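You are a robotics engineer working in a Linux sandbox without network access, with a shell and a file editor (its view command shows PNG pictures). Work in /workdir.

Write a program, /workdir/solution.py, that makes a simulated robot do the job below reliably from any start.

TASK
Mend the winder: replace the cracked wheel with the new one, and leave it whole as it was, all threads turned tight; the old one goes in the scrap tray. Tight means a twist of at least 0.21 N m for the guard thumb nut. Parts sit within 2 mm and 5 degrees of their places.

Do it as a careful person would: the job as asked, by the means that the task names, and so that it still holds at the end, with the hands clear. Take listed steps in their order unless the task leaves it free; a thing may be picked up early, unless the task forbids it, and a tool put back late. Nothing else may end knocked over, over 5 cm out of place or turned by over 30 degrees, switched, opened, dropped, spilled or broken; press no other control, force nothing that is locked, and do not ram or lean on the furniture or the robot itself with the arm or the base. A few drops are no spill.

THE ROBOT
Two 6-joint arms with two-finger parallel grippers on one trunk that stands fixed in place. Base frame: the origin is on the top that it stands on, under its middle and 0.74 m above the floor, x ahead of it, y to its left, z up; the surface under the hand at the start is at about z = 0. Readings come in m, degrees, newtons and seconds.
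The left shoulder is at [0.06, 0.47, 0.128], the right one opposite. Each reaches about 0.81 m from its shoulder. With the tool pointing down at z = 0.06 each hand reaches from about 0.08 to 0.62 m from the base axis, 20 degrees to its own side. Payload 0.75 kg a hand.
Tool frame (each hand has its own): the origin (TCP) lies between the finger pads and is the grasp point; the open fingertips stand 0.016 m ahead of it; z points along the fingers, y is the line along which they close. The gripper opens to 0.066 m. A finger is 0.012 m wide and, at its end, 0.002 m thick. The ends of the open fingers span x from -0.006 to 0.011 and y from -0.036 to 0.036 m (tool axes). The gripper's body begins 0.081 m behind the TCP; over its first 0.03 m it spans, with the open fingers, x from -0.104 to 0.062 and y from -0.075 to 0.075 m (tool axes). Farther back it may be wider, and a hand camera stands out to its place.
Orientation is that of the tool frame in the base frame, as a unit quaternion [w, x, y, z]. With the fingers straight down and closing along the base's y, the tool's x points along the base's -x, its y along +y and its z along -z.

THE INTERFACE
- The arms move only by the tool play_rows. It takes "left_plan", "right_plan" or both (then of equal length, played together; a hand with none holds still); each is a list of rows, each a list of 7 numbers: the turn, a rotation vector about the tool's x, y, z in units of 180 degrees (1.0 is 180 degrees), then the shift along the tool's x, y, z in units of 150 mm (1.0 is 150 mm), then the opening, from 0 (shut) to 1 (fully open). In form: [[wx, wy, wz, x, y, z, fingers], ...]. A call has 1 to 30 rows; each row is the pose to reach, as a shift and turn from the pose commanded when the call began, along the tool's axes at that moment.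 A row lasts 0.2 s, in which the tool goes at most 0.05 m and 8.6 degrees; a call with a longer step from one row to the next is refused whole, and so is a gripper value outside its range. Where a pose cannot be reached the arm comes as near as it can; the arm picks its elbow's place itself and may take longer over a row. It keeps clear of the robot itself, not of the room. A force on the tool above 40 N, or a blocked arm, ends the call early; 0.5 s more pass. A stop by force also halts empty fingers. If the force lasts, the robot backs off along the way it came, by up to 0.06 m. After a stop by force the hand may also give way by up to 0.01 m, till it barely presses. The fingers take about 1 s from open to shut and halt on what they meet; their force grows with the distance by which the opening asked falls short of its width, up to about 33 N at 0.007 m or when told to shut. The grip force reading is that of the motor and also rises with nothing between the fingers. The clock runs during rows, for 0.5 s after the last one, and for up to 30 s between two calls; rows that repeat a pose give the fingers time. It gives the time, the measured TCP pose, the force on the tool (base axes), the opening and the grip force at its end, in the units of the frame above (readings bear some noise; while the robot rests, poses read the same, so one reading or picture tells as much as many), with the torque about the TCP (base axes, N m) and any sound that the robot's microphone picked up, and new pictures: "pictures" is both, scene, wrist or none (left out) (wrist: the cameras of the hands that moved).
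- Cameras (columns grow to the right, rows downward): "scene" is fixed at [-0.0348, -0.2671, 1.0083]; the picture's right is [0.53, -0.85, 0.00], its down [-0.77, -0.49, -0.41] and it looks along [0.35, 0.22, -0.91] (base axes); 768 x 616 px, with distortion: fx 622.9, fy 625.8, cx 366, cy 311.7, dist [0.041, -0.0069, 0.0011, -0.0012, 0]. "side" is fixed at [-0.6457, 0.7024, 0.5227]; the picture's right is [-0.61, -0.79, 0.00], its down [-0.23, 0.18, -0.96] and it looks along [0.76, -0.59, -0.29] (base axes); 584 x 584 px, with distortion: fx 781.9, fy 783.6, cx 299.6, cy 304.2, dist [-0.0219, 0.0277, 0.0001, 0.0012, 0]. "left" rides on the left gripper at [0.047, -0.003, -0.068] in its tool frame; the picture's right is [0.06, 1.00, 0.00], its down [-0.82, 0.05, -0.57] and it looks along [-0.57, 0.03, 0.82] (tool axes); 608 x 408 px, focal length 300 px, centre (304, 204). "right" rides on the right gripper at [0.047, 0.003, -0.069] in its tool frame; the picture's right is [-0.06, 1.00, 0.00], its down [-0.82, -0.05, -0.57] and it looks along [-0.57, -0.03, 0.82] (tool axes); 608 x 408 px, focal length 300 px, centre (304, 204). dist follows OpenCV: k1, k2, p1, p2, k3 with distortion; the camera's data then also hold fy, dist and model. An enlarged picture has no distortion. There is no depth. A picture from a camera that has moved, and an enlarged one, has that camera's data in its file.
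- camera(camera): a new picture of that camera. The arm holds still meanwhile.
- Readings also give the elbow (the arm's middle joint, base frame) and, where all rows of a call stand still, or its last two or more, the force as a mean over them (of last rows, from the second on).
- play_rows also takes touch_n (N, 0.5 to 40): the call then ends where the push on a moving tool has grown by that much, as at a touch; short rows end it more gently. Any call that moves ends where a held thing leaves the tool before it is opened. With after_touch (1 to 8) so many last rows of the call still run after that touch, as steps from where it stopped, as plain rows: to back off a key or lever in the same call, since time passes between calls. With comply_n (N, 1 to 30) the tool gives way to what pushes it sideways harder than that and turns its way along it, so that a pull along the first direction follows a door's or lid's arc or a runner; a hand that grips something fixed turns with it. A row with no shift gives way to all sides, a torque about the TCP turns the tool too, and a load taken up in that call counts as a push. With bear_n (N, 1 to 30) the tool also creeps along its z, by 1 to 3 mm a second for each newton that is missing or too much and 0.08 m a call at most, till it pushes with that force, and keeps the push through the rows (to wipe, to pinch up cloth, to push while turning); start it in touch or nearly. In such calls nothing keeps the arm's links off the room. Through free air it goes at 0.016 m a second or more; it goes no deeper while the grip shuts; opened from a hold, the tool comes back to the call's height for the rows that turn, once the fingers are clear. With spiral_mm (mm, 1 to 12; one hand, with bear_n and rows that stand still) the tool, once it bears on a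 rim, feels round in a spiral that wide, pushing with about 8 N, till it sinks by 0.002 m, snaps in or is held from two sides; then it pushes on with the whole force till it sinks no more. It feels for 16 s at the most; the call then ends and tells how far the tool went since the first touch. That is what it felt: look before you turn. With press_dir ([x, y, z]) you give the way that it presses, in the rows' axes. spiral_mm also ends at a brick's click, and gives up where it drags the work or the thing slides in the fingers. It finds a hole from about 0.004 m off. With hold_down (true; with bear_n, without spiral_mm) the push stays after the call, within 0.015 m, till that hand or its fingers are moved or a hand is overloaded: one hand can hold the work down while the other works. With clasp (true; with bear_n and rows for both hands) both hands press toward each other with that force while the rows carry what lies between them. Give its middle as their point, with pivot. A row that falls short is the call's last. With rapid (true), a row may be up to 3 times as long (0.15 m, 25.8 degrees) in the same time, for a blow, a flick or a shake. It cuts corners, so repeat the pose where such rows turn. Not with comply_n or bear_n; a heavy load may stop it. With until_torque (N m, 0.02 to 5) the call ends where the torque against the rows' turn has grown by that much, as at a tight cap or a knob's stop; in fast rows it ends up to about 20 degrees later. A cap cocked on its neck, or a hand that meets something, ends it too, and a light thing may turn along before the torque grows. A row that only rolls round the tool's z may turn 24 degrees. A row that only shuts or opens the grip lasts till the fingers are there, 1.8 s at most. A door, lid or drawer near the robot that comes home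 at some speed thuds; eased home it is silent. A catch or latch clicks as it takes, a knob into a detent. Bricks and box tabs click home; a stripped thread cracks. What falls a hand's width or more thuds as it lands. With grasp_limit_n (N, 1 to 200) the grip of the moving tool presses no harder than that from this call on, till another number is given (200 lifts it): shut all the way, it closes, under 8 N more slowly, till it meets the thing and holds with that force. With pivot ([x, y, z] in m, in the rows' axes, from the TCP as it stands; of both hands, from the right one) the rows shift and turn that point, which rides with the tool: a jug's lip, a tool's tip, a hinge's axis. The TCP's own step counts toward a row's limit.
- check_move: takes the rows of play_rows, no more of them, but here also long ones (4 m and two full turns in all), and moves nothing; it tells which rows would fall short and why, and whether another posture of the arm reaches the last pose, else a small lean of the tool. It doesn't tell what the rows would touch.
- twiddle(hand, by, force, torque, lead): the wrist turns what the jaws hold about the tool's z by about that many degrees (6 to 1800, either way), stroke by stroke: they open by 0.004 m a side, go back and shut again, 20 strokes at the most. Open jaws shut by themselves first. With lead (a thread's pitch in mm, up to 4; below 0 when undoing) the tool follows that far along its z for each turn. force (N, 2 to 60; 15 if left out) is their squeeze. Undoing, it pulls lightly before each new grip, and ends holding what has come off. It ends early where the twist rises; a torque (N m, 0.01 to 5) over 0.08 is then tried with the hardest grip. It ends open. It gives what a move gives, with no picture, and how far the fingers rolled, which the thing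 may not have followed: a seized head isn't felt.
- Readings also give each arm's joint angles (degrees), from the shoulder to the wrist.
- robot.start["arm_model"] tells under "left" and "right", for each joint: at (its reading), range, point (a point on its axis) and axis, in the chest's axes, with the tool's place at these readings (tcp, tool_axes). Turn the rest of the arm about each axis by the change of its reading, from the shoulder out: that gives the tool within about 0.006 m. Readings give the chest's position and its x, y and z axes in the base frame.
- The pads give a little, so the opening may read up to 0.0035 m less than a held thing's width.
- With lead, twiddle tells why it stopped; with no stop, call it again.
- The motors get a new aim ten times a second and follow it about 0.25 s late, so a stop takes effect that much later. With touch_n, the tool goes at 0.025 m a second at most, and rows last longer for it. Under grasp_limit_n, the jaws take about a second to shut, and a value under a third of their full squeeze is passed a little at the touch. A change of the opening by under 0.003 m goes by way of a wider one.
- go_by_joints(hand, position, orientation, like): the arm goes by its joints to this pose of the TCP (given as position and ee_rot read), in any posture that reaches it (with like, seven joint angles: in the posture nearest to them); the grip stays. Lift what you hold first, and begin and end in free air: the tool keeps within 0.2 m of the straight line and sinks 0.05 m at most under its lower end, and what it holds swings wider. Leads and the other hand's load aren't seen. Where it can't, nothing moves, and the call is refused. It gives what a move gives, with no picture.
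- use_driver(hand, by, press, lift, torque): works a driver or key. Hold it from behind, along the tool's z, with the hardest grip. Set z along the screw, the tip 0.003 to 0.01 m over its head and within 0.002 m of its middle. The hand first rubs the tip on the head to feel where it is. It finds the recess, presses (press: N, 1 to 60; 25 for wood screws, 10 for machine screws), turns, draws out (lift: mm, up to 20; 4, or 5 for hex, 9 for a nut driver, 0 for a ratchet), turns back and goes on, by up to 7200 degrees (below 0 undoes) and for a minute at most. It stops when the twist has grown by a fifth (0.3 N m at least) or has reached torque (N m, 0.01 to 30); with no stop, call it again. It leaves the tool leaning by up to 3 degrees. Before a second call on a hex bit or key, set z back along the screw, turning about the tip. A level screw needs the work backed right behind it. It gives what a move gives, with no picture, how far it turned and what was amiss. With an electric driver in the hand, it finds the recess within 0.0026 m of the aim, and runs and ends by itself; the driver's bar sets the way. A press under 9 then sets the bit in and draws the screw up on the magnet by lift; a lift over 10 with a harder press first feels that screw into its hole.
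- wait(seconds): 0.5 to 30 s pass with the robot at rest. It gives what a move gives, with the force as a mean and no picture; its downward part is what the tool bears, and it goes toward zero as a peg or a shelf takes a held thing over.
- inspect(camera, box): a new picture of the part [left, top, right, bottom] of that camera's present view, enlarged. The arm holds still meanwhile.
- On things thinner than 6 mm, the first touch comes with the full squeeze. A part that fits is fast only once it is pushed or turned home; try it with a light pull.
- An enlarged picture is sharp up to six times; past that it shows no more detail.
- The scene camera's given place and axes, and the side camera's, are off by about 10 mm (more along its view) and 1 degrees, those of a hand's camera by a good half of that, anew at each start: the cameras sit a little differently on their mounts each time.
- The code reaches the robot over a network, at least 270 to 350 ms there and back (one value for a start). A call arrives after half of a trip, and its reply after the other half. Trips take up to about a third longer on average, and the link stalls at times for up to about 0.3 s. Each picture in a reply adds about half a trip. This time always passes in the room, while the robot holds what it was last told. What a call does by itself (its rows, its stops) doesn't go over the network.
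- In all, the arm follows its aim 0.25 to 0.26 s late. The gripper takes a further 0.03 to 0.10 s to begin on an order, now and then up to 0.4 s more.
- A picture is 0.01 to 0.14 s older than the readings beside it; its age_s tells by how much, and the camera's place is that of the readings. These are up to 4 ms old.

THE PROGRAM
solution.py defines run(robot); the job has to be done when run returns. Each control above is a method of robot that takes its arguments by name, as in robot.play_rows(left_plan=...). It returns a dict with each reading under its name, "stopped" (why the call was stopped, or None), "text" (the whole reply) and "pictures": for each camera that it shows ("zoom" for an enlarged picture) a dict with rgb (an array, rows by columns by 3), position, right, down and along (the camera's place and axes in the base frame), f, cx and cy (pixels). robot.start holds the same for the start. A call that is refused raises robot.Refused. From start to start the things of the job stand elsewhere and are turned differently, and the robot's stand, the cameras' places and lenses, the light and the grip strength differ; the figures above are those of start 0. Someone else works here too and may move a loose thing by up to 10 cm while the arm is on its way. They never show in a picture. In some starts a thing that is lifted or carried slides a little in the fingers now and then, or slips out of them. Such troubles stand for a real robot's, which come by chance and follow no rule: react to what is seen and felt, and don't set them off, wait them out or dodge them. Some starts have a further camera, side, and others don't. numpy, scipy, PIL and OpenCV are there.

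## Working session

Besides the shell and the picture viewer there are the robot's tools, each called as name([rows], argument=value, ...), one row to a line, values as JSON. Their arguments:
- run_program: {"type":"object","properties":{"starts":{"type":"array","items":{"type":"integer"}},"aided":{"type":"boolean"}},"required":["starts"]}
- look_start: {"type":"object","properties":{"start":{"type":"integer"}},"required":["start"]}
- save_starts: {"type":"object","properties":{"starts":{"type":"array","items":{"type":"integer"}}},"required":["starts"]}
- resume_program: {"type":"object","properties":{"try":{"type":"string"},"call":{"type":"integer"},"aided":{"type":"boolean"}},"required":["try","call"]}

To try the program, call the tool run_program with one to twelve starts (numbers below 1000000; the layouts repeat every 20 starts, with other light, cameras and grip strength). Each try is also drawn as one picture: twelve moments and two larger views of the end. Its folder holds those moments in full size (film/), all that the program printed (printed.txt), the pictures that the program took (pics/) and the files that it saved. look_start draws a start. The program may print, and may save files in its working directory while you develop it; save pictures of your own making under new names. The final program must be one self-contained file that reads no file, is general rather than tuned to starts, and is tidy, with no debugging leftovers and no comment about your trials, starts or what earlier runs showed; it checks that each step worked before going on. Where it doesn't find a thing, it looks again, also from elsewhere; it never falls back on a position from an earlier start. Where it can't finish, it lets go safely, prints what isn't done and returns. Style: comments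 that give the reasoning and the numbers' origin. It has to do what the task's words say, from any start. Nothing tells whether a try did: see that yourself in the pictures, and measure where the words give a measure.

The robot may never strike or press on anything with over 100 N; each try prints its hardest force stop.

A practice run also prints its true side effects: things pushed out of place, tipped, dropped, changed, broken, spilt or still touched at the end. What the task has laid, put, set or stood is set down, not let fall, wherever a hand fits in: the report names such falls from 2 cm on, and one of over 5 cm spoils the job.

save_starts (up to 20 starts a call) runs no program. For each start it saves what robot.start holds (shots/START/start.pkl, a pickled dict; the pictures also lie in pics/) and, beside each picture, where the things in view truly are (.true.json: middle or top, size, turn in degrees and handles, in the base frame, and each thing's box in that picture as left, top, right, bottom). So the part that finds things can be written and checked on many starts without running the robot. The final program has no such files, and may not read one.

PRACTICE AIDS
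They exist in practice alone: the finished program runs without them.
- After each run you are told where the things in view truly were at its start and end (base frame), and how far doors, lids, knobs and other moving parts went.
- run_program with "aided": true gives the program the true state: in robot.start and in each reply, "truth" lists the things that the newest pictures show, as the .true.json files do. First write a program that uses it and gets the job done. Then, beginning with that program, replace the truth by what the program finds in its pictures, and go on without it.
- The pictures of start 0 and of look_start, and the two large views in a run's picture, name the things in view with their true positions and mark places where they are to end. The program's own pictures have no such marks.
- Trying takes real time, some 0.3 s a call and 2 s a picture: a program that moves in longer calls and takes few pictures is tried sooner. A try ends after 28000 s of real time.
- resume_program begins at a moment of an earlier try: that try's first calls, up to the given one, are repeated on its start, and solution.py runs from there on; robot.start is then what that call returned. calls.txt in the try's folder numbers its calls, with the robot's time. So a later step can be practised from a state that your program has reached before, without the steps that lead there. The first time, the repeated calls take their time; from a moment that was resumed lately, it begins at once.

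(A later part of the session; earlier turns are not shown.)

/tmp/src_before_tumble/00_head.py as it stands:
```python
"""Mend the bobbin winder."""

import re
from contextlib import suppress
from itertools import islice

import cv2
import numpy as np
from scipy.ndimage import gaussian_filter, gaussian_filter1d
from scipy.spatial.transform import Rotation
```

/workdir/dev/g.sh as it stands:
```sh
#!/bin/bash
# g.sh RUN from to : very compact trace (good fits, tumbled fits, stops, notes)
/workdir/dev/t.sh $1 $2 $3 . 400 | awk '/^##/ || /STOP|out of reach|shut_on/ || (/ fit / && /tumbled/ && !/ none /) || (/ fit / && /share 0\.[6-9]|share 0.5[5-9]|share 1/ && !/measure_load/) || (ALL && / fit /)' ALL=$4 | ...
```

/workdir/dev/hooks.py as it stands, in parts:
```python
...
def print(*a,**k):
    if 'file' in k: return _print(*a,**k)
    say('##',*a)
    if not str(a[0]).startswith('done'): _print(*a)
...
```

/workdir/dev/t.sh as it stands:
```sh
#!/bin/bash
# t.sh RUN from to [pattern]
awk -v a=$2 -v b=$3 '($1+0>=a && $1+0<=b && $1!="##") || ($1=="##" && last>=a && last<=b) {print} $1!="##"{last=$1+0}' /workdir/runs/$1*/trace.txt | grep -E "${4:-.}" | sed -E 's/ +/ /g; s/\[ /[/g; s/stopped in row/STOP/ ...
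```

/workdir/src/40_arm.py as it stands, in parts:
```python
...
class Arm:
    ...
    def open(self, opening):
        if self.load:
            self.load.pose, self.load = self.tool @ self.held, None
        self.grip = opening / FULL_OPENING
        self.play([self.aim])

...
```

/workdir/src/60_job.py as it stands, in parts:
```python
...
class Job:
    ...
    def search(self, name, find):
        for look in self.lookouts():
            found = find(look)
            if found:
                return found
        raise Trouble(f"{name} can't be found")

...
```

View /workdir/view/m.jpg

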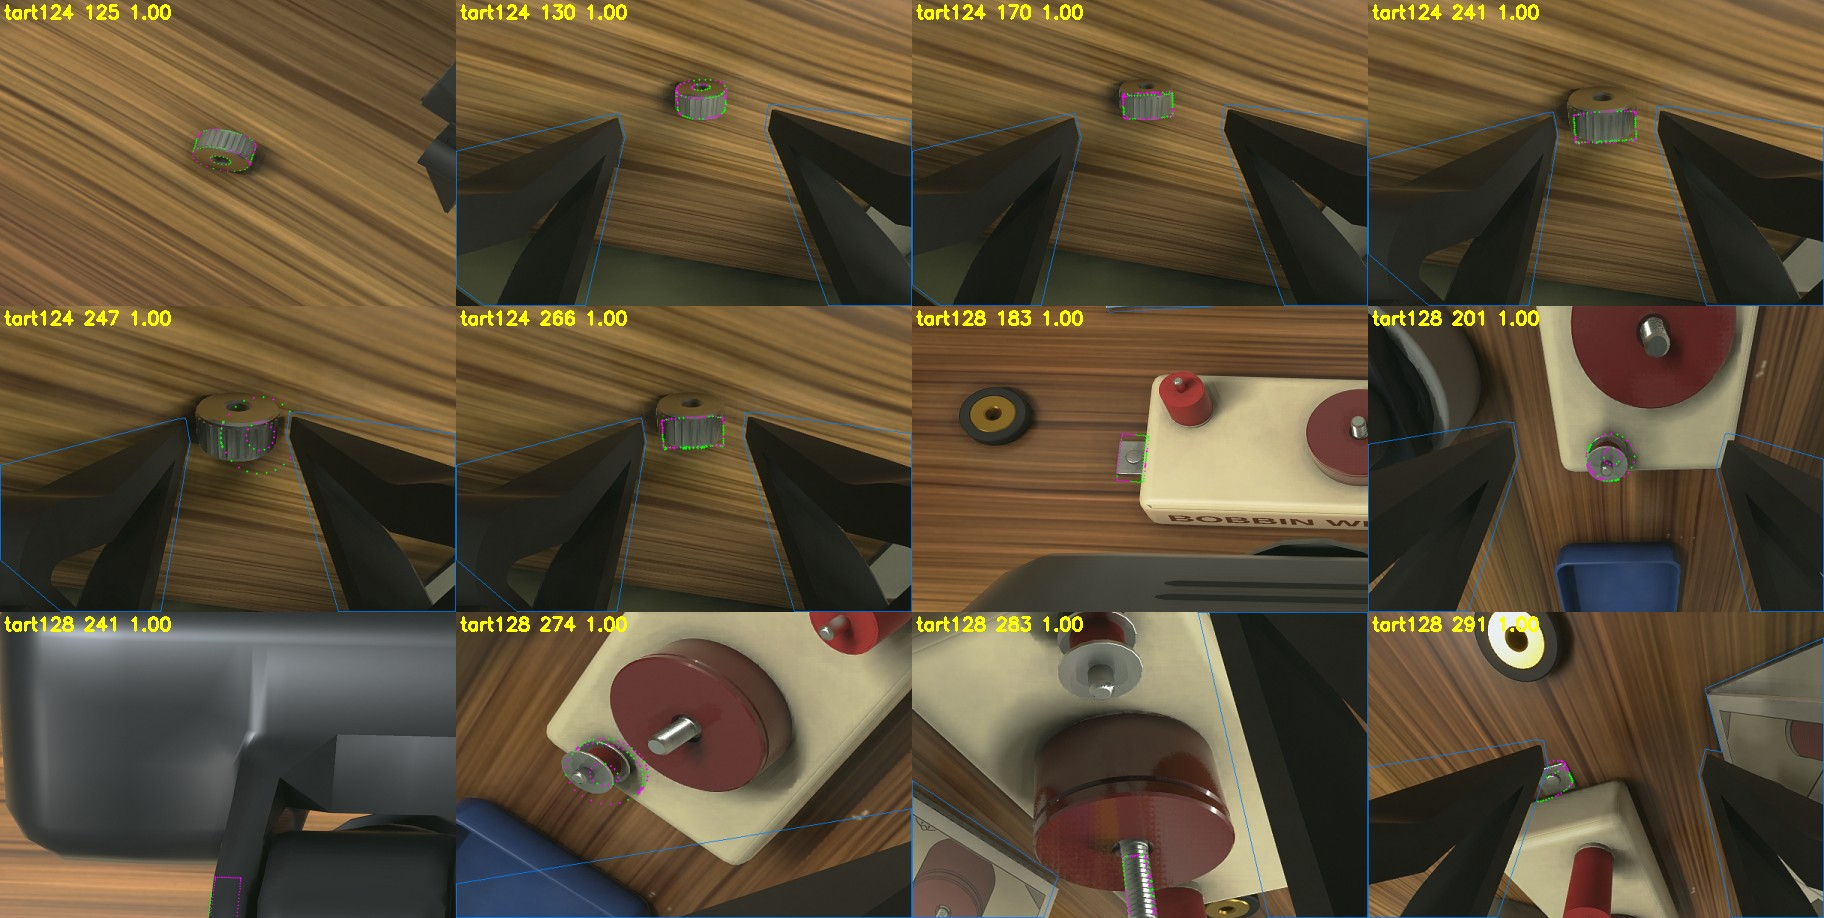

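```bash
cd /workdir && python3 - <<'E'
import glob,re,numpy as np
R=[]
for f in glob.glob('runs/02[1245]*/trace.txt'):
    for l in open(f):
        m=re.search(r'fit (see>confirm\S*|pick>see>confirm\S*|\S*see>confirm) (.*?) share (\S+) moved \[(.*?)\].* at \[(.*?)\].*ERR \[(.*?)\] truetilt (0|180)',l)
        if m and float(m[3])>0.55:
            mv,at,e=[np.array(m[k].split(),float) for k in (4,5,6)]
            if np.hypot(*e[:2])<20: R.append([np.hypot(*at[:2]),e[2],mv[2],np.hypot(*e[:2])])
R=np.array(R)
for a,b in ((0,20),(20,120),(120,200),(200,280),(280,500)):
    k=R[(R[:,0]>=a)&(R[:,0]<b)]; print(a,b,len(k),'ez',np.percentile(k[:,1],[0,5,50,95,100]).round(1),'moved z',np.percentile(k[:,2],[0,100]).round(1),'exy',np.percentile(k[:,3],[50,100]).round(1))
E
echo; dev/g.sh 025_start120 178 330 | head -22; echo; dev/g.sh 025_start122 122 170 | head -12; echo;  dev/g.sh 025_start129 150 195 | tail -8
```

```text
0 20 244 ez [-2.2 -0.7  0.   0.7  5.8] moved z [-6.7  5.3] exy [0.3 6.9]
20 120 128 ez [-2.4 -1.8 -0.6  0.5  2.3] moved z [-7.7  3.3] exy [1.3 2.9]
120 200 177 ez [-3.1 -2.2 -0.4  1.3  2.3] moved z [-6.2  5. ] exy [1.3 4.3]
200 280 82 ez [-5.2 -2.6 -0.5  1.1  2.2] moved z [-7.   4.7] exy [2.2 4.9]
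280 500 12 ez [0.4 0.5 0.8 1.2 1.3] moved z [-3.7  0.4] exy [3.1 3.6]

## fell [24 47 54] 0
 198 fit find_part tumbled nut 0.58 at [22. 45. 62.] t150 y18 ERR [-2. -2. 8.] true 0 90.0
 203 fit pick>see>sight W 0.87 
 204 fit see tumbled nut 0.63 at [26. 49. 62.] t20 y72 ERR [2. 2. 8.] true 0 90.0
 215 fit grasp>see>sight W 0.93 
 216 fit see tumbled nut 0.61 at [24. 50. 62.] t30 y99 ERR [0. 3. 8.] true 0 90.0
 220 fit grasp>see>sight W 0.94 
 221 fit see tumbled nut 0.70 at [26. 52. 62.] t40 y81 ERR [2. 5. 8.] true 0 90.0
 223 l 354 grasp>shut_on>open 1 p 25 52 68 lag -1 3 -2 F 0 -2 1 M 0.04 o 27 
 239 l 375 put_down>sink>shift 8 p -99 -14 32 lag -8 9 -35 F -0 1 1 M -0.04 o 27 STOP 2 passed its limit at 43 N 
 255 l 394 put_down>sink>shift 7 p -105 20 26 lag -10 2 -21 F -0 1 1 M -0.03 o 28 STOP 3 touch
 265 l 407 put_down>sink>shift 7 p -113 -42 26 lag -12 4 -5 F 0 3 0 M -0.05 o 28 STOP 3 touch
 266 l 409 put_down>sink>shift 7 p -113 -42 26 lag -11 4 0 F 0 3 -0 M 0 o 28 STOP 3 touch
 275 l 421 put_down>sink>shift 7 p -103 48 26 lag -11 2 1 F 1 2 1 M -0.07 o 28 STOP 3 touch
 276 l 422 put_down>sink>shift 7 p -103 48 26 lag -11 3 0 F 0 0 0 M -0.01 o 28 STOP 3 touch
 286 l 436 put_down>sink>shift 7 p -131 -11 26 lag -11 6 -5 F 0 4 -0 M -0.06 o 28 STOP 3 touch
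 287 l 437 put_down>sink>shift 7 p -131 -11 26 lag -11 6 0 F 0 2 0 M -0.05 o 28 STOP 4 touch
 296 l 449 put_down>sink>shift 8 p -103 77 26 lag -11 7 -2 F 0 -0 0 M -0.04 o 28 STOP 3 touch
 297 l 451 put_down>sink>shift 7 p -103 77 26 lag -10 6 0 F 0 -2 -0 M -0.07 o 28 STOP 3 touch
 308 l 463 put_down>lower>nudge 1 p -132 47 32 lag -10 8 -5 F 0 -0 1 M -0.03 o 28 row 1 (row 1: the arm would meet the robot's body; short by 0.004 m 
 309 l 464 put_down>lower>nudge 1 p -132 47 32 lag -10 8 -8 F 0 -0 1 M 0.02 o 28 row 1 (row 1: the arm would meet the robot's body; short by 0.004 m a
 311 l 466 put_down>lower>nudge 1 p -132 48 31 lag -10 7 -14 F 0 0 0 M -0.01 o 28 row 1 (row 1: the arm would meet the robot's body; short by 0.003 m 

## fell [9 21 80] 180
 135 fit find_part nut 0.83 at [10 21 86] ERR [1 0 -0] tt 180
 140 fit pick>see>sight W 0.88 
 141 fit see nut 0.96 at [8 20 86. ] ERR [-0 -0 -1] tt 180
 152 fit grasp>see>sight W 0.90 
 153 fit see nut 0.91 at [8 19 86] ERR [-0 -1 -0] tt 180
 157 fit grasp>see>sight W 0.92 
 158 fit see nut 0.92 at [8 20 86] ERR [-0 -0 -0] tt 180
 159 l 263 grasp>shut_on>open 1 p 7 19 91 lag -4 -2 -5 F -1 1 5 M -0.02 o 28 
 164 l 267 drops>travel>go 7 p 7 23 125 lag 0 -4 9 F 0 -1 0 M -0.03 o 0 STOP 1 the held thing left the tool; 
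## stopped, as the nut slipped out of the fingers. Not done: drops

## laid [-119 4 8] 0
 157 fit find_part nut 0.83 at [-117 3 14] ERR [1 -0 -1] tt 0
 163 fit see nut 0.90 at [-117 3 14] ERR [1 -0 -1] tt 0
 173 fit see nut 1.00 at [-117 3 15] ERR [1 -0 -0] tt 0
 177 fit see nut 0.96 at [-117. 3 15] ERR [2. -0 -0] tt 0
 183 l 280 grasp>shut_on>open 1 p -117 2 17 lag -2 -2 -1 F -0 -2 3 M 0.01 o 28 
 188 l 284 drops>travel>go 18 p -116 7 48 lag 0 -5 10 F 0 -0 0 M 0 o 0 STOP 1 the held thing left the tool; 
## stopped, as the nut slipped out of the fingers. Not done: drops
```

```bash
cd /workdir && dev/t.sh 025_start129 182 189 . 200 | sed -E 's/moved.*at/at/'; dev/t.sh 025_start122 158 165 . 200| sed -E 's/moved.*at/at/'; python3 - <<'E'
import glob,re,numpy as np
# how far parts slid in the fingers between two looks in the same hold
for f in sorted(glob.glob('runs/0[12]*/trace.txt')):
    last=None
    for l in open(f):
        if 'shut_on>open' in l: last=None
        m=re.search(r'^ *(\d+) +fit \S*measure_load (.*?) share (\S+) .*held \[(.*?)\]',l)
        if m and float(m[3])>0.55:
            h=np.array(m[4].split(),float)
            if last is not None and last[0]==m[2] and abs(h-last[1]).max()>1.8: print(f[5:-10],m[1],m[2],last[1],'->',h)
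            last=(m[2],h)
E
```

```text
 182 l 279 settle>centre>nudge 1 p -117.0 2.6 17.1 lag -2 -3 -1 F -0.5 -1.8 1.8 M -0.01 o 45.7 
 183 l 280 grasp>shut_on>open 1 p -117.0 2.4 17.0 lag -2 -2 -1 F -0.6 -2.0 3.8 M 0.01 o 28.4 
 184 l 282 pick>rise>go 4 p -116.5 7.8 47.4 lag -2 -2 -1 F 0.8 0.5 -4.3 M 0.05 o 28.9 
 185 fit drops>measure_load thumb nut share 0.07 at [-116.6 7.2 45.8] tilt 2.0 ERR [-1.6 -2.8 30.3] truetilt 0 held [-0.6 -0.2 1.6]
 185 fit drops>measure_load thumb nut share 0.30 at [-113.9 16.7 39.1] tilt 2.9 ERR [1.1 6.7 23.6] truetilt 0 held [8.5 3.1 8.5]
 188 l 284 drops>travel>go 18 p -116.4 7.6 48.8 lag 0 -5 10 F 0.0 -0.3 0.8 M 0.0 o 0.0 STOP 1 the held thing left the tool; the commanded pose is now the measured one
## stopped, as the thumb nut slipped out of the fingers. Not done: drops
 189 l 286 withdraw>open 1 p -116.4 7.5 48.8 lag 0 0 0 F -0.2 2.8 -0.6 M 0.04 o 41.4 
 158 fit see>confirm>make_out thumb nut share 0.92 at [8.7 20.2 86.9] tilt 0.1 ERR [-0.3 -0.8 -0.6] truetilt 180
 159 l 263 grasp>shut_on>open 1 p 7.4 19.3 91.6 lag -4 -2 -5 F -1.1 1.7 5.3 M -0.02 o 28.3 
 160 l 264 pick>rise>go 4 p 7.7 22.8 123.0 lag -3 -2 -4 F 0.5 0.5 -3.6 M -0.02 o 28.9 
 161 fit drops>measure_load thumb nut share 0.25 at [7.2 20.8 120.1] tilt 2.2 ERR [-1.8 -20.2 51.6] truetilt 90 held [-2.2 0.1 2.8]
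 161 fit drops>measure_load thumb nut share 0.27 at [8.8 34.1 126.8] tilt 9.4 ERR [-0.2 -6.9 58.3] truetilt 90 held [11.3 -1.8 -3.5]
 164 l 267 drops>travel>go 7 p 7.8 23.0 125.1 lag 0 -4 9 F 0.7 -1.4 0.9 M -0.03 o 0.0 STOP 1 the held thing left the tool; the commanded pose is now the measured one
## stopped, as the thumb nut slipped out of the fingers. Not done: drops
 165 l 269 withdraw>open 1 p 7.9 22.7 125.0 lag 0 0 0 F 0.0 -0.7 0.0 M -0.04 o 42.0 
016_start0 227 new wheel [-0.5 -0.   7.2] -> [-1.2  0.3  9.4]
016_start1 325 new wheel [-0.7 -0.1  7. ] -> [-1.7 -0.5  9. ]
016_start5 257 new wheel [ 0.1 -0.2  7. ] -> [-0.9  0.3  9.3]
016_start5 318 new wheel [-1.6 -0.2  5. ] -> [-2.7  0.3  7.3]
017_start14 331 thumb nut [ 2.6 -0.   2.2] -> [0.5 0.  4.5]
```

```bash
cd /workdir && wc -l src/* && cat dev/build.sh && cat src/00_head.py src/10_geometry.py src/20_vision.py
```

```text
   12 src/00_head.py
   99 src/10_geometry.py
  300 src/20_vision.py
  187 src/30_things.py
  289 src/40_arm.py
  169 src/50_bench.py
  502 src/60_job.py
 1558 total
#!/bin/bash
# usage: build.sh            final program;  build.sh dev [RUN CALL]   with hooks (and replay)
cd /workdir; cat src/*.py > solution.py
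if [ -n "$1" ]; then
  if [ -n "$2" ]; then echo "REPLAY=('$2',$3)" >> solution.py; else echo "REPLAY=None" >> solution.py; fi
  cat dev/hooks.py >> solution.py
fi
python3 -m py_compile solution.py
"""Mend the bobbin winder."""

import re
from contextlib import suppress
from functools import cached_property
from itertools import islice

import cv2
import numpy as np
from scipy.ndimage import gaussian_filter, gaussian_filter1d
from scipy.spatial.transform import Rotation

# ---------------------------------------------------------------- geometry

UP = np.array([0.0, 0.0, 1.0])
FINGERS_DOWN = np.diag([-1.0, 1.0, -1.0])


class Trouble(Exception):
    """A step that didn't work and that the step itself can't put right."""


class Mishap(Trouble):
    """A slip or a miss, after which the step can be begun again."""


class OutOfReach(Mishap):
    """A pose that the arm can't take, or can't get to."""


def turn(rotvec):
    return Rotation.from_rotvec(rotvec).as_matrix()


def rotvec_of(axes):
    return Rotation.from_matrix(axes).as_rotvec()


def spin(degrees):
    return turn(UP * np.radians(degrees))


def unit(v):
    return v / np.maximum(np.linalg.norm(v, axis=-1, keepdims=True), 1e-12)


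def across(v):
    """Length of the horizontal part."""
    return np.hypot(v[..., 0], v[..., 1])


def bearing(v):
    return np.degrees(np.arctan2(v[1], v[0]))


def wrap(degrees):
    return (degrees + 180) % 360 - 180


def angle_between(a, b):
    return np.degrees(np.arccos(np.clip(unit(a) @ unit(b), -1, 1)))


def swing(a, b):
    """The smallest turn that takes direction a to direction b."""
    return turn(unit(np.cross(a, b)) * np.radians(angle_between(a, b)))


def at_height(p, z):
    return np.array([p[0], p[1], z])


def circle(radius, z=0.0, count=12):
    a = np.arange(count) * 2 * np.pi / count
    return np.c_[radius * np.cos(a), radius * np.sin(a), np.full(count, z)]


def grid(xs, ys, z=0.0):
    return np.array(np.meshgrid(xs, ys, z, indexing="ij")).reshape(3, -1).T


class Pose:
    """A frame: its origin p and its axes, the columns of R."""

    def __init__(self, p=(0, 0, 0), R=np.eye(3)):
        self.p, self.R = np.array(p, float), np.array(R, float)

    def __matmul__(self, other):
        return Pose(self.out(other.p), self.R @ other.R)

    def inverse(self):
        return Pose(-self.R.T @ self.p, self.R.T)

    def out(self, points):
        return np.asarray(points) @ self.R.T + self.p

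    def into(self, points):
        return (np.asarray(points) - self.p) @ self.R

    def shifted(self, by):
        return Pose(self.p + by, self.R)


def upright(R):
    """These tool axes, swung till the fingers point straight down."""
    return swing(R[:, 2], -UP) @ R


def pointing_down(p, yaw):
    return Pose(p, spin(yaw) @ FINGERS_DOWN)

# ---------------------------------------------------------------- seeing
# A colour is a function of hue (degrees), saturation and brightness (0..255)
# that gives 0..1. The things' hues are: guard and spool 3, bench 30, wheel hub
# 43, winder body and paper 55 (pale), tray 218. The ramps leave room for a
# camera's colour cast, for shade and for the lamp's glare.

WOOD_RGB = np.array([120, 90, 58])


def ramp(x, zero, one):
    return np.clip((x - zero) / (one - zero), 0, 1)


def red(h, s, v):
    return ramp(abs(h - 1), 21, 13) * ramp(s, 0.12, 0.25) * ramp(v, 20, 35)


def wood(h, s, v):
    return ramp(h, 10, 18) * ramp(h, 52, 43) * ramp(s, 0.18, 0.32) * ramp(v, 25, 40)


def cream(h, s, v):
    return ramp(h, 28, 38) * ramp(h, 130, 100) * ramp(s, 0.46, 0.36) * ramp(v, 60, 90)


def paper(h, s, v):
    return ramp(s, 0.4, 0.3) * ramp(v, 80, 110)


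def steel(h, s, v):
    return ramp(s, 0.32, 0.2) * ramp(v, 35, 50)


def yellow(h, s, v):
    """Brass, which the lamp's glare turns white."""
    return np.maximum(ramp(h, 30, 36) * ramp(h, 64, 56) * ramp(s, 0.35, 0.5) * ramp(v, 30, 50), ramp(v, 215, 240))


def black(h, s, v):
    return ramp(v * (1 + 2 * ramp(s, 0.25, 0.6)), 125, 85)


def new_tyre(h, s, v):
    return ramp(s, 0.45, 0.3) * ramp(v, 105, 75)


def old_tyre(h, s, v):
    return ramp(s, 0.35, 0.22) * ramp(v, 50, 75)


def blue(h, s, v):
    return ramp(abs(h - 218), 35, 20) * ramp(s, 0.15, 0.3)


def anything(h, s, v):
    return np.ones_like(v)


def changed(h, s, v):
    """Nothing is, till View.compare has shown otherwise."""
    return np.zeros_like(v)


def but(colour):
    return lambda h, s, v: 1 - colour(h, s, v)


def hue_sat_val(rgb):
    h, s, v = cv2.split(cv2.cvtColor(rgb, cv2.COLOR_RGB2HSV))
    return (h + 60) % 360 - 60, s, v


class View:
    """A picture, freed of distortion, and the pose of the camera that took it."""

    def __init__(self, picture, gains=1.0):
        rgb = picture["rgb"]
        self.focal = np.array([picture["f"], picture.get("fy", picture["f"])], float)
        self.middle = np.array([picture["cx"], picture["cy"]], float) - 0.5
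        if np.any(picture.get("dist", 0)):
            lens = np.diag([*self.focal, 1.0])
            lens[:2, 2] = self.middle
            rgb = cv2.undistort(rgb, lens, np.array(picture["dist"], float))
        self.rgb = (rgb * gains).astype(np.float32)
        self.size = np.array(rgb.shape[1::-1])
        axes = np.c_[picture["right"], picture["down"], picture["along"]]
        self.pose = Pose(picture["position"], Rotation.from_matrix(axes).as_matrix())
        self.masked = np.zeros(rgb.shape[:2], np.uint8)
        self.layers = {}

    def project(self, points):
        q = self.pose.into(points)
        return q[..., :2] / np.maximum(q[..., 2:], 1e-3) * self.focal + self.middle

    def pixels(self, uv):
        """Row and column of each image point, and whether it is in plain view."""
        col, row = np.moveaxis(np.clip(np.rint(uv), 0, self.size - 1).astype(int), -1, 0)
        inside = np.all((uv > 3) & (uv < self.size - 4), axis=-1)
        return row, col, inside & (self.masked[row, col] == 0)

    def colour_at(self, points):
        row, col, seen = self.pixels(self.project(points))
        return np.median(self.rgb[row, col][seen], 0) if seen.any() else np.zeros(3)

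    def fill(self, image, points, value):
        """Paint over where this convex body shows. It is cut off just before the lens."""
        ahead = self.pose.into(points)[:, 2] - 0.01
        front, back = ahead > 0, ahead <= 0
        share = ahead[front, None, None] / (ahead[front, None, None] - ahead[back, None])
        cuts = points[front, None] + share * (points[back] - points[front, None])
        if front.any():
            uv = self.project(np.vstack([points[front], cuts.reshape(-1, 3)]))
            cv2.fillPoly(image, [cv2.convexHull(uv.astype(np.int32))], value)

    def mask(self, points):
        """Leave out what lies behind this convex body."""
        self.fill(self.masked, points, 1)

    def compare(self, earlier):
        """Note where this picture differs from an earlier one. Grain gives 0.02, shadows 0.2, a part 0.4 or more."""
        difference = gaussian_filter(np.log((self.rgb + 20) / (earlier.rgb + 20)), (1, 1, 0))
        self.layers[changed] = ramp(np.linalg.norm(difference, axis=2), 0.05, 0.3)

    def scan(self, marks, spots, axes=np.eye(3)):
        """How well (0..1) a thing would match the picture at each of these spots.

        marks lists colours with the thing's points that must show them. Points
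        out of view don't count, but a colour needs a third of its points in view.
        """
        score = np.ones(len(spots))
        for colour, points in marks:
            if colour not in self.layers:
                self.layers[colour] = colour(*hue_sat_val(cv2.blur(self.rgb, (2, 2))))
            left = np.flatnonzero(score > 0.25)
            row, col, seen = self.pixels(self.project(spots[left, None] + points @ axes.T))
            hits = (self.layers[colour][row, col] * seen).sum(1)
            score[score <= 0.25] = 0
            score[left] *= hits / np.maximum(seen.sum(1), len(points) / 3)
        return score

    def candidates(self, marks, spots, yaws=(0,), count=4):
        """The best matching poses, at least 2 cm apart, with their scores."""
        scores = np.array([self.scan(marks, spots, spin(yaw)) for yaw in yaws])
        score, found = scores.max(0), []
        while len(found) < count and np.any(score > 0.3):
            best = score.argmax()
            found.append((Pose(spots[best], spin(yaws[scores[:, best].argmax()])), score[best]))
            score = score * (across(spots - spots[best]) > 0.02)
        return found

    def box_round(self, point, radius):
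        """The part of the picture that holds this ball, at most six times enlarged."""
        half_height = radius * self.focal[1] / np.linalg.norm(point - self.pose.p)
        half = self.size / 2 * np.clip(2 * half_height / self.size[1], 1 / 6, 1)
        middle = np.clip(self.project(point), half, self.size - half)
        return [int(round(edge)) for edge in (*(middle - half), *(middle + half))]

    def edges(self, points, along, outward, inner, outer, reach):
        """Seek the edge between two colours across an outline, up to reach pixels off.

        Gives the edge's image points, their normals, which were in view and which found.
        """
        uv = self.project(points)
        tangent = unit(self.project(points + 1e-4 * along) - uv)
        normal = tangent[:, ::-1] * [1, -1]
        normal *= np.sign(((self.project(points + 1e-4 * outward) - uv) * normal).sum(1))[:, None]
        beside = 5  # colours are judged this many half pixels off an edge, clear of its blur
        steps = np.arange(-2 * reach - beside, 2 * reach + beside + 1) / 2
        line = uv[:, None] + steps[:, None] * normal[:, None]
        profile = sum(cv2.remap(self.rgb, (line + k * tangent[:, None]).astype(np.float32), None,
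                                cv2.INTER_LINEAR, borderMode=cv2.BORDER_REPLICATE)
                      for k in (-1, 0, 1)) / 3
        slope = np.linalg.norm(gaussian_filter1d(profile, 1.4, axis=1, order=1), axis=2)
        hsv = hue_sat_val(profile)
        match = np.roll(inner(*hsv), beside, 1) * np.roll(outer(*hsv), -beside, 1)
        peak = (slope >= np.roll(slope, 1, 1)) & (slope > np.roll(slope, -1, 1))
        score = slope * match * (peak & (match > 0.25)) * (1 - 0.5 * (steps / (reach + 1)) ** 2)
        best = score[:, beside:-beside].argmax(1) + beside
        each = np.arange(len(best))
        # Blur mixes light, not grey levels: the true edge is where the light changes fastest.
        light = np.linalg.norm(gaussian_filter1d(profile ** 2.2, 1.4, axis=1, order=1), axis=2)
        top = best + light[each[:, None], best[:, None] + [-2, -1, 0, 1, 2]].argmax(1) - 2
        a, b, c = (light[each, top + k] for k in (-1, 0, 1))
        offset = steps[top] + np.clip(0.25 * (a - c) / np.minimum(a - 2 * b + c, -1e-6), -0.5, 0.5)
        edge = uv + offset[:, None] * normal
        seen = self.pixels(uv)[2]
        return edge, normal, seen, seen & self.pixels(edge)[2] & (score[each, best] > 1.0)

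    @cached_property
    def slopes(self):
        """Squared as complex numbers, the slopes of light and dark edges point the same way."""
        slope = (gaussian_filter(self.rgb, (1.5, 1.5, 0), (0, 1, 0))
                 + 1j * gaussian_filter(self.rgb, (1.5, 1.5, 0), (1, 0, 0)))
        return (slope ** 2).sum(2) / ((abs(slope) ** 2).sum(2) + 20)

    def agreement(self, outline, pose, shifts=np.zeros((1, 3))):
        """For each shift, how well the outline runs along edges: 1 if all of it does, about 0 by chance."""
        stretches = outline(pose.into(self.pose.p))
        points, along = (np.vstack([s[k] for s in stretches]) @ pose.R.T for k in (0, 1))
        points += pose.p
        tangent = unit(self.project(points + 1e-4 * along) - self.project(points)) @ [1, 1j]
        row, col, seen = self.pixels(self.project(points + shifts[:, None]))
        return -((self.slopes[row, col] / tangent ** 2).real * seen).sum(1) / np.maximum(seen.sum(1), len(points) / 2)

    def snap(self, outline, guess, doubt):
        """Shift a thing by up to twice the doubt, to where most of its outline runs along edges."""
        sideways, deep = np.linspace(-2, 2, 41), np.linspace(-2, 2, 9)
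        shifts = grid(sideways, sideways, deep) @ swing(UP, guess.p - self.pose.p).T * np.max(doubt)
        score = self.agreement(outline, guess, shifts) - 0.01 * ((shifts / doubt) ** 2).sum(1)
        return guess.shifted(shifts[score.argmax()])

    def fit(self, outline, guess, shift_doubt, turn_doubt, snap=False):
        """Move a thing from its guessed pose till its outline lies on the picture's edges.

        outline(eye) lists, as seen from eye in the thing's frame, stretches of
        (points, along, outward, inner colour, outer colour). The doubts (m and
        degrees, for all or each axis) say how firmly the guess holds. Small things,
        whose edges crowd, are best snapped first. Gives the pose and the share of
        the visible outline that was found in its place.
        """
        doubt = np.r_[np.ones(3) * shift_doubt, np.ones(3) * np.radians(turn_doubt)]
        scale = self.focal[0] / np.linalg.norm(guess.p - self.pose.p)  # pixels a metre
        pose = self.snap(outline, guess, shift_doubt) if snap else guess
        reach = 6 if snap else int(2.5 * doubt[:3].max() * scale)
        for reach in [r for r in (reach, reach // 2, reach // 2, reach // 4) if r > 3] + [3, 3]:
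            stretches = [s for s in outline(pose.into(self.pose.p)) if len(s[0])]
            points = np.vstack([s[0] for s in stretches])
            edge, normal, seen, found = map(np.concatenate, zip(*(
                self.edges(pose.out(p), t @ pose.R.T, n @ pose.R.T, inner, outer, reach)
                for p, t, n, inner, outer in stretches)))
            for leniency in np.geomspace(reach / 2, reach / 6, 5):
                world = pose.out(points)
                uv = self.project(world)
                miss = ((uv - edge) * normal).sum(1)
                gain = np.stack([((self.project(world + 1e-5 * axis) - uv) * normal).sum(1) / 1e-5
                                 for axis in np.eye(3)], 1)
                slopes = np.c_[gain, np.cross(world - pose.p, gain)] * doubt
                weight = found / (1 + (miss / leniency) ** 2) ** 2
                strayed = np.r_[pose.p - guess.p, rotvec_of(pose.R @ guess.R.T)] / doubt
                step = -doubt * np.linalg.solve((slopes.T * weight) @ slopes + np.eye(6),
                                                slopes.T @ (weight * miss) + strayed)
                pose = Pose(pose.p + step[:3], turn(step[3:]) @ pose.R)
        in_place = found & (abs(miss) < max(1.2, 0.0003 * scale))  # no edge is quite sharp
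        return pose, in_place.sum() / max(seen.sum(), 30)


class Camera:
    def __init__(self, robot, name):
        self.robot, self.name, self.gains = robot, name, 1.0
        self.lens = View(robot.start["pictures"][name])

    def look(self, point=None, radius=None):
        """A new picture: the whole one, or that ball enlarged."""
        if point is None:
            return View(self.robot.camera(camera=self.name)["pictures"][self.name], self.gains)
        box = self.lens.box_round(point, radius)
        return View(self.robot.inspect(camera=self.name, box=box)["pictures"]["zoom"], self.gains)

    def balance(self, view, bench_points):
        """Undo a strong colour cast, judged by points that mostly show the bench."""
        cast = np.log(view.colour_at(bench_points) / WOOD_RGB + 1e-3)
        if np.ptp(cast) > 0.3:  # grain and sheen account for up to 0.15
            self.gains = self.gains * np.exp(0.85 * (cast.mean() - cast))  # sheen makes it look stronger


def rim(radius, z, inner, outer, eye=None, arc=(0, 180), middle=(0, 0), count=72):
    """Outline of a level circle; given eye, only its stretch within so many degrees of the eye's side."""
    outward = circle(1.0, 0.0, count)
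    if eye is not None:
        off = abs(wrap(np.arange(count) * 360 / count - bearing(eye - [*middle, 0])))
        outward = outward[(off >= arc[0]) & (off <= arc[1])]
    return radius * outward + [*middle, z], np.cross(UP, outward), outward, inner, outer


def far_side(radius, eye, middle=(0, 0)):
    """The arc of a cylinder's top edge that stands against the background."""
    return np.degrees(np.arccos(min(radius / across(eye - [*middle, 0]), 1))), 180


def flank(start, end, radius, side, inner, outer, eye, count):
    """Outline, on the given side, of a round bar that runs from start to end."""
    start, end = np.array(start, float), np.array(end, float)
    along = unit(end - start)
    sight = eye - start - along * ((eye - start) @ along)
    sideways = unit(np.cross(along, sight))
    share = min(radius / np.linalg.norm(sight), 1.0)
    outward = unit(sight) * share + sideways * np.sign(sideways @ side) * np.sqrt(1 - share ** 2)
    return (np.linspace(start, end, count) + radius * outward,
            np.tile(along, (count, 1)), np.tile(outward, (count, 1)), inner, outer)


def polygon(corners, inner, outer, count):
    """Outline of a flat, convex shape; outer gives the colour beyond each of its sides."""
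    corners = np.array(corners, float)
    stretches = []
    for start, end, beyond in zip(corners, np.roll(corners, -1, 0), outer):
        points = np.linspace(start, end, count + 4)[2:-2]
        stretches.append((points, np.tile(unit(end - start), (count, 1)),
                          np.tile(unit((start + end) / 2 - corners.mean(0)), (count, 1)), inner, beyond))
    return stretches
```

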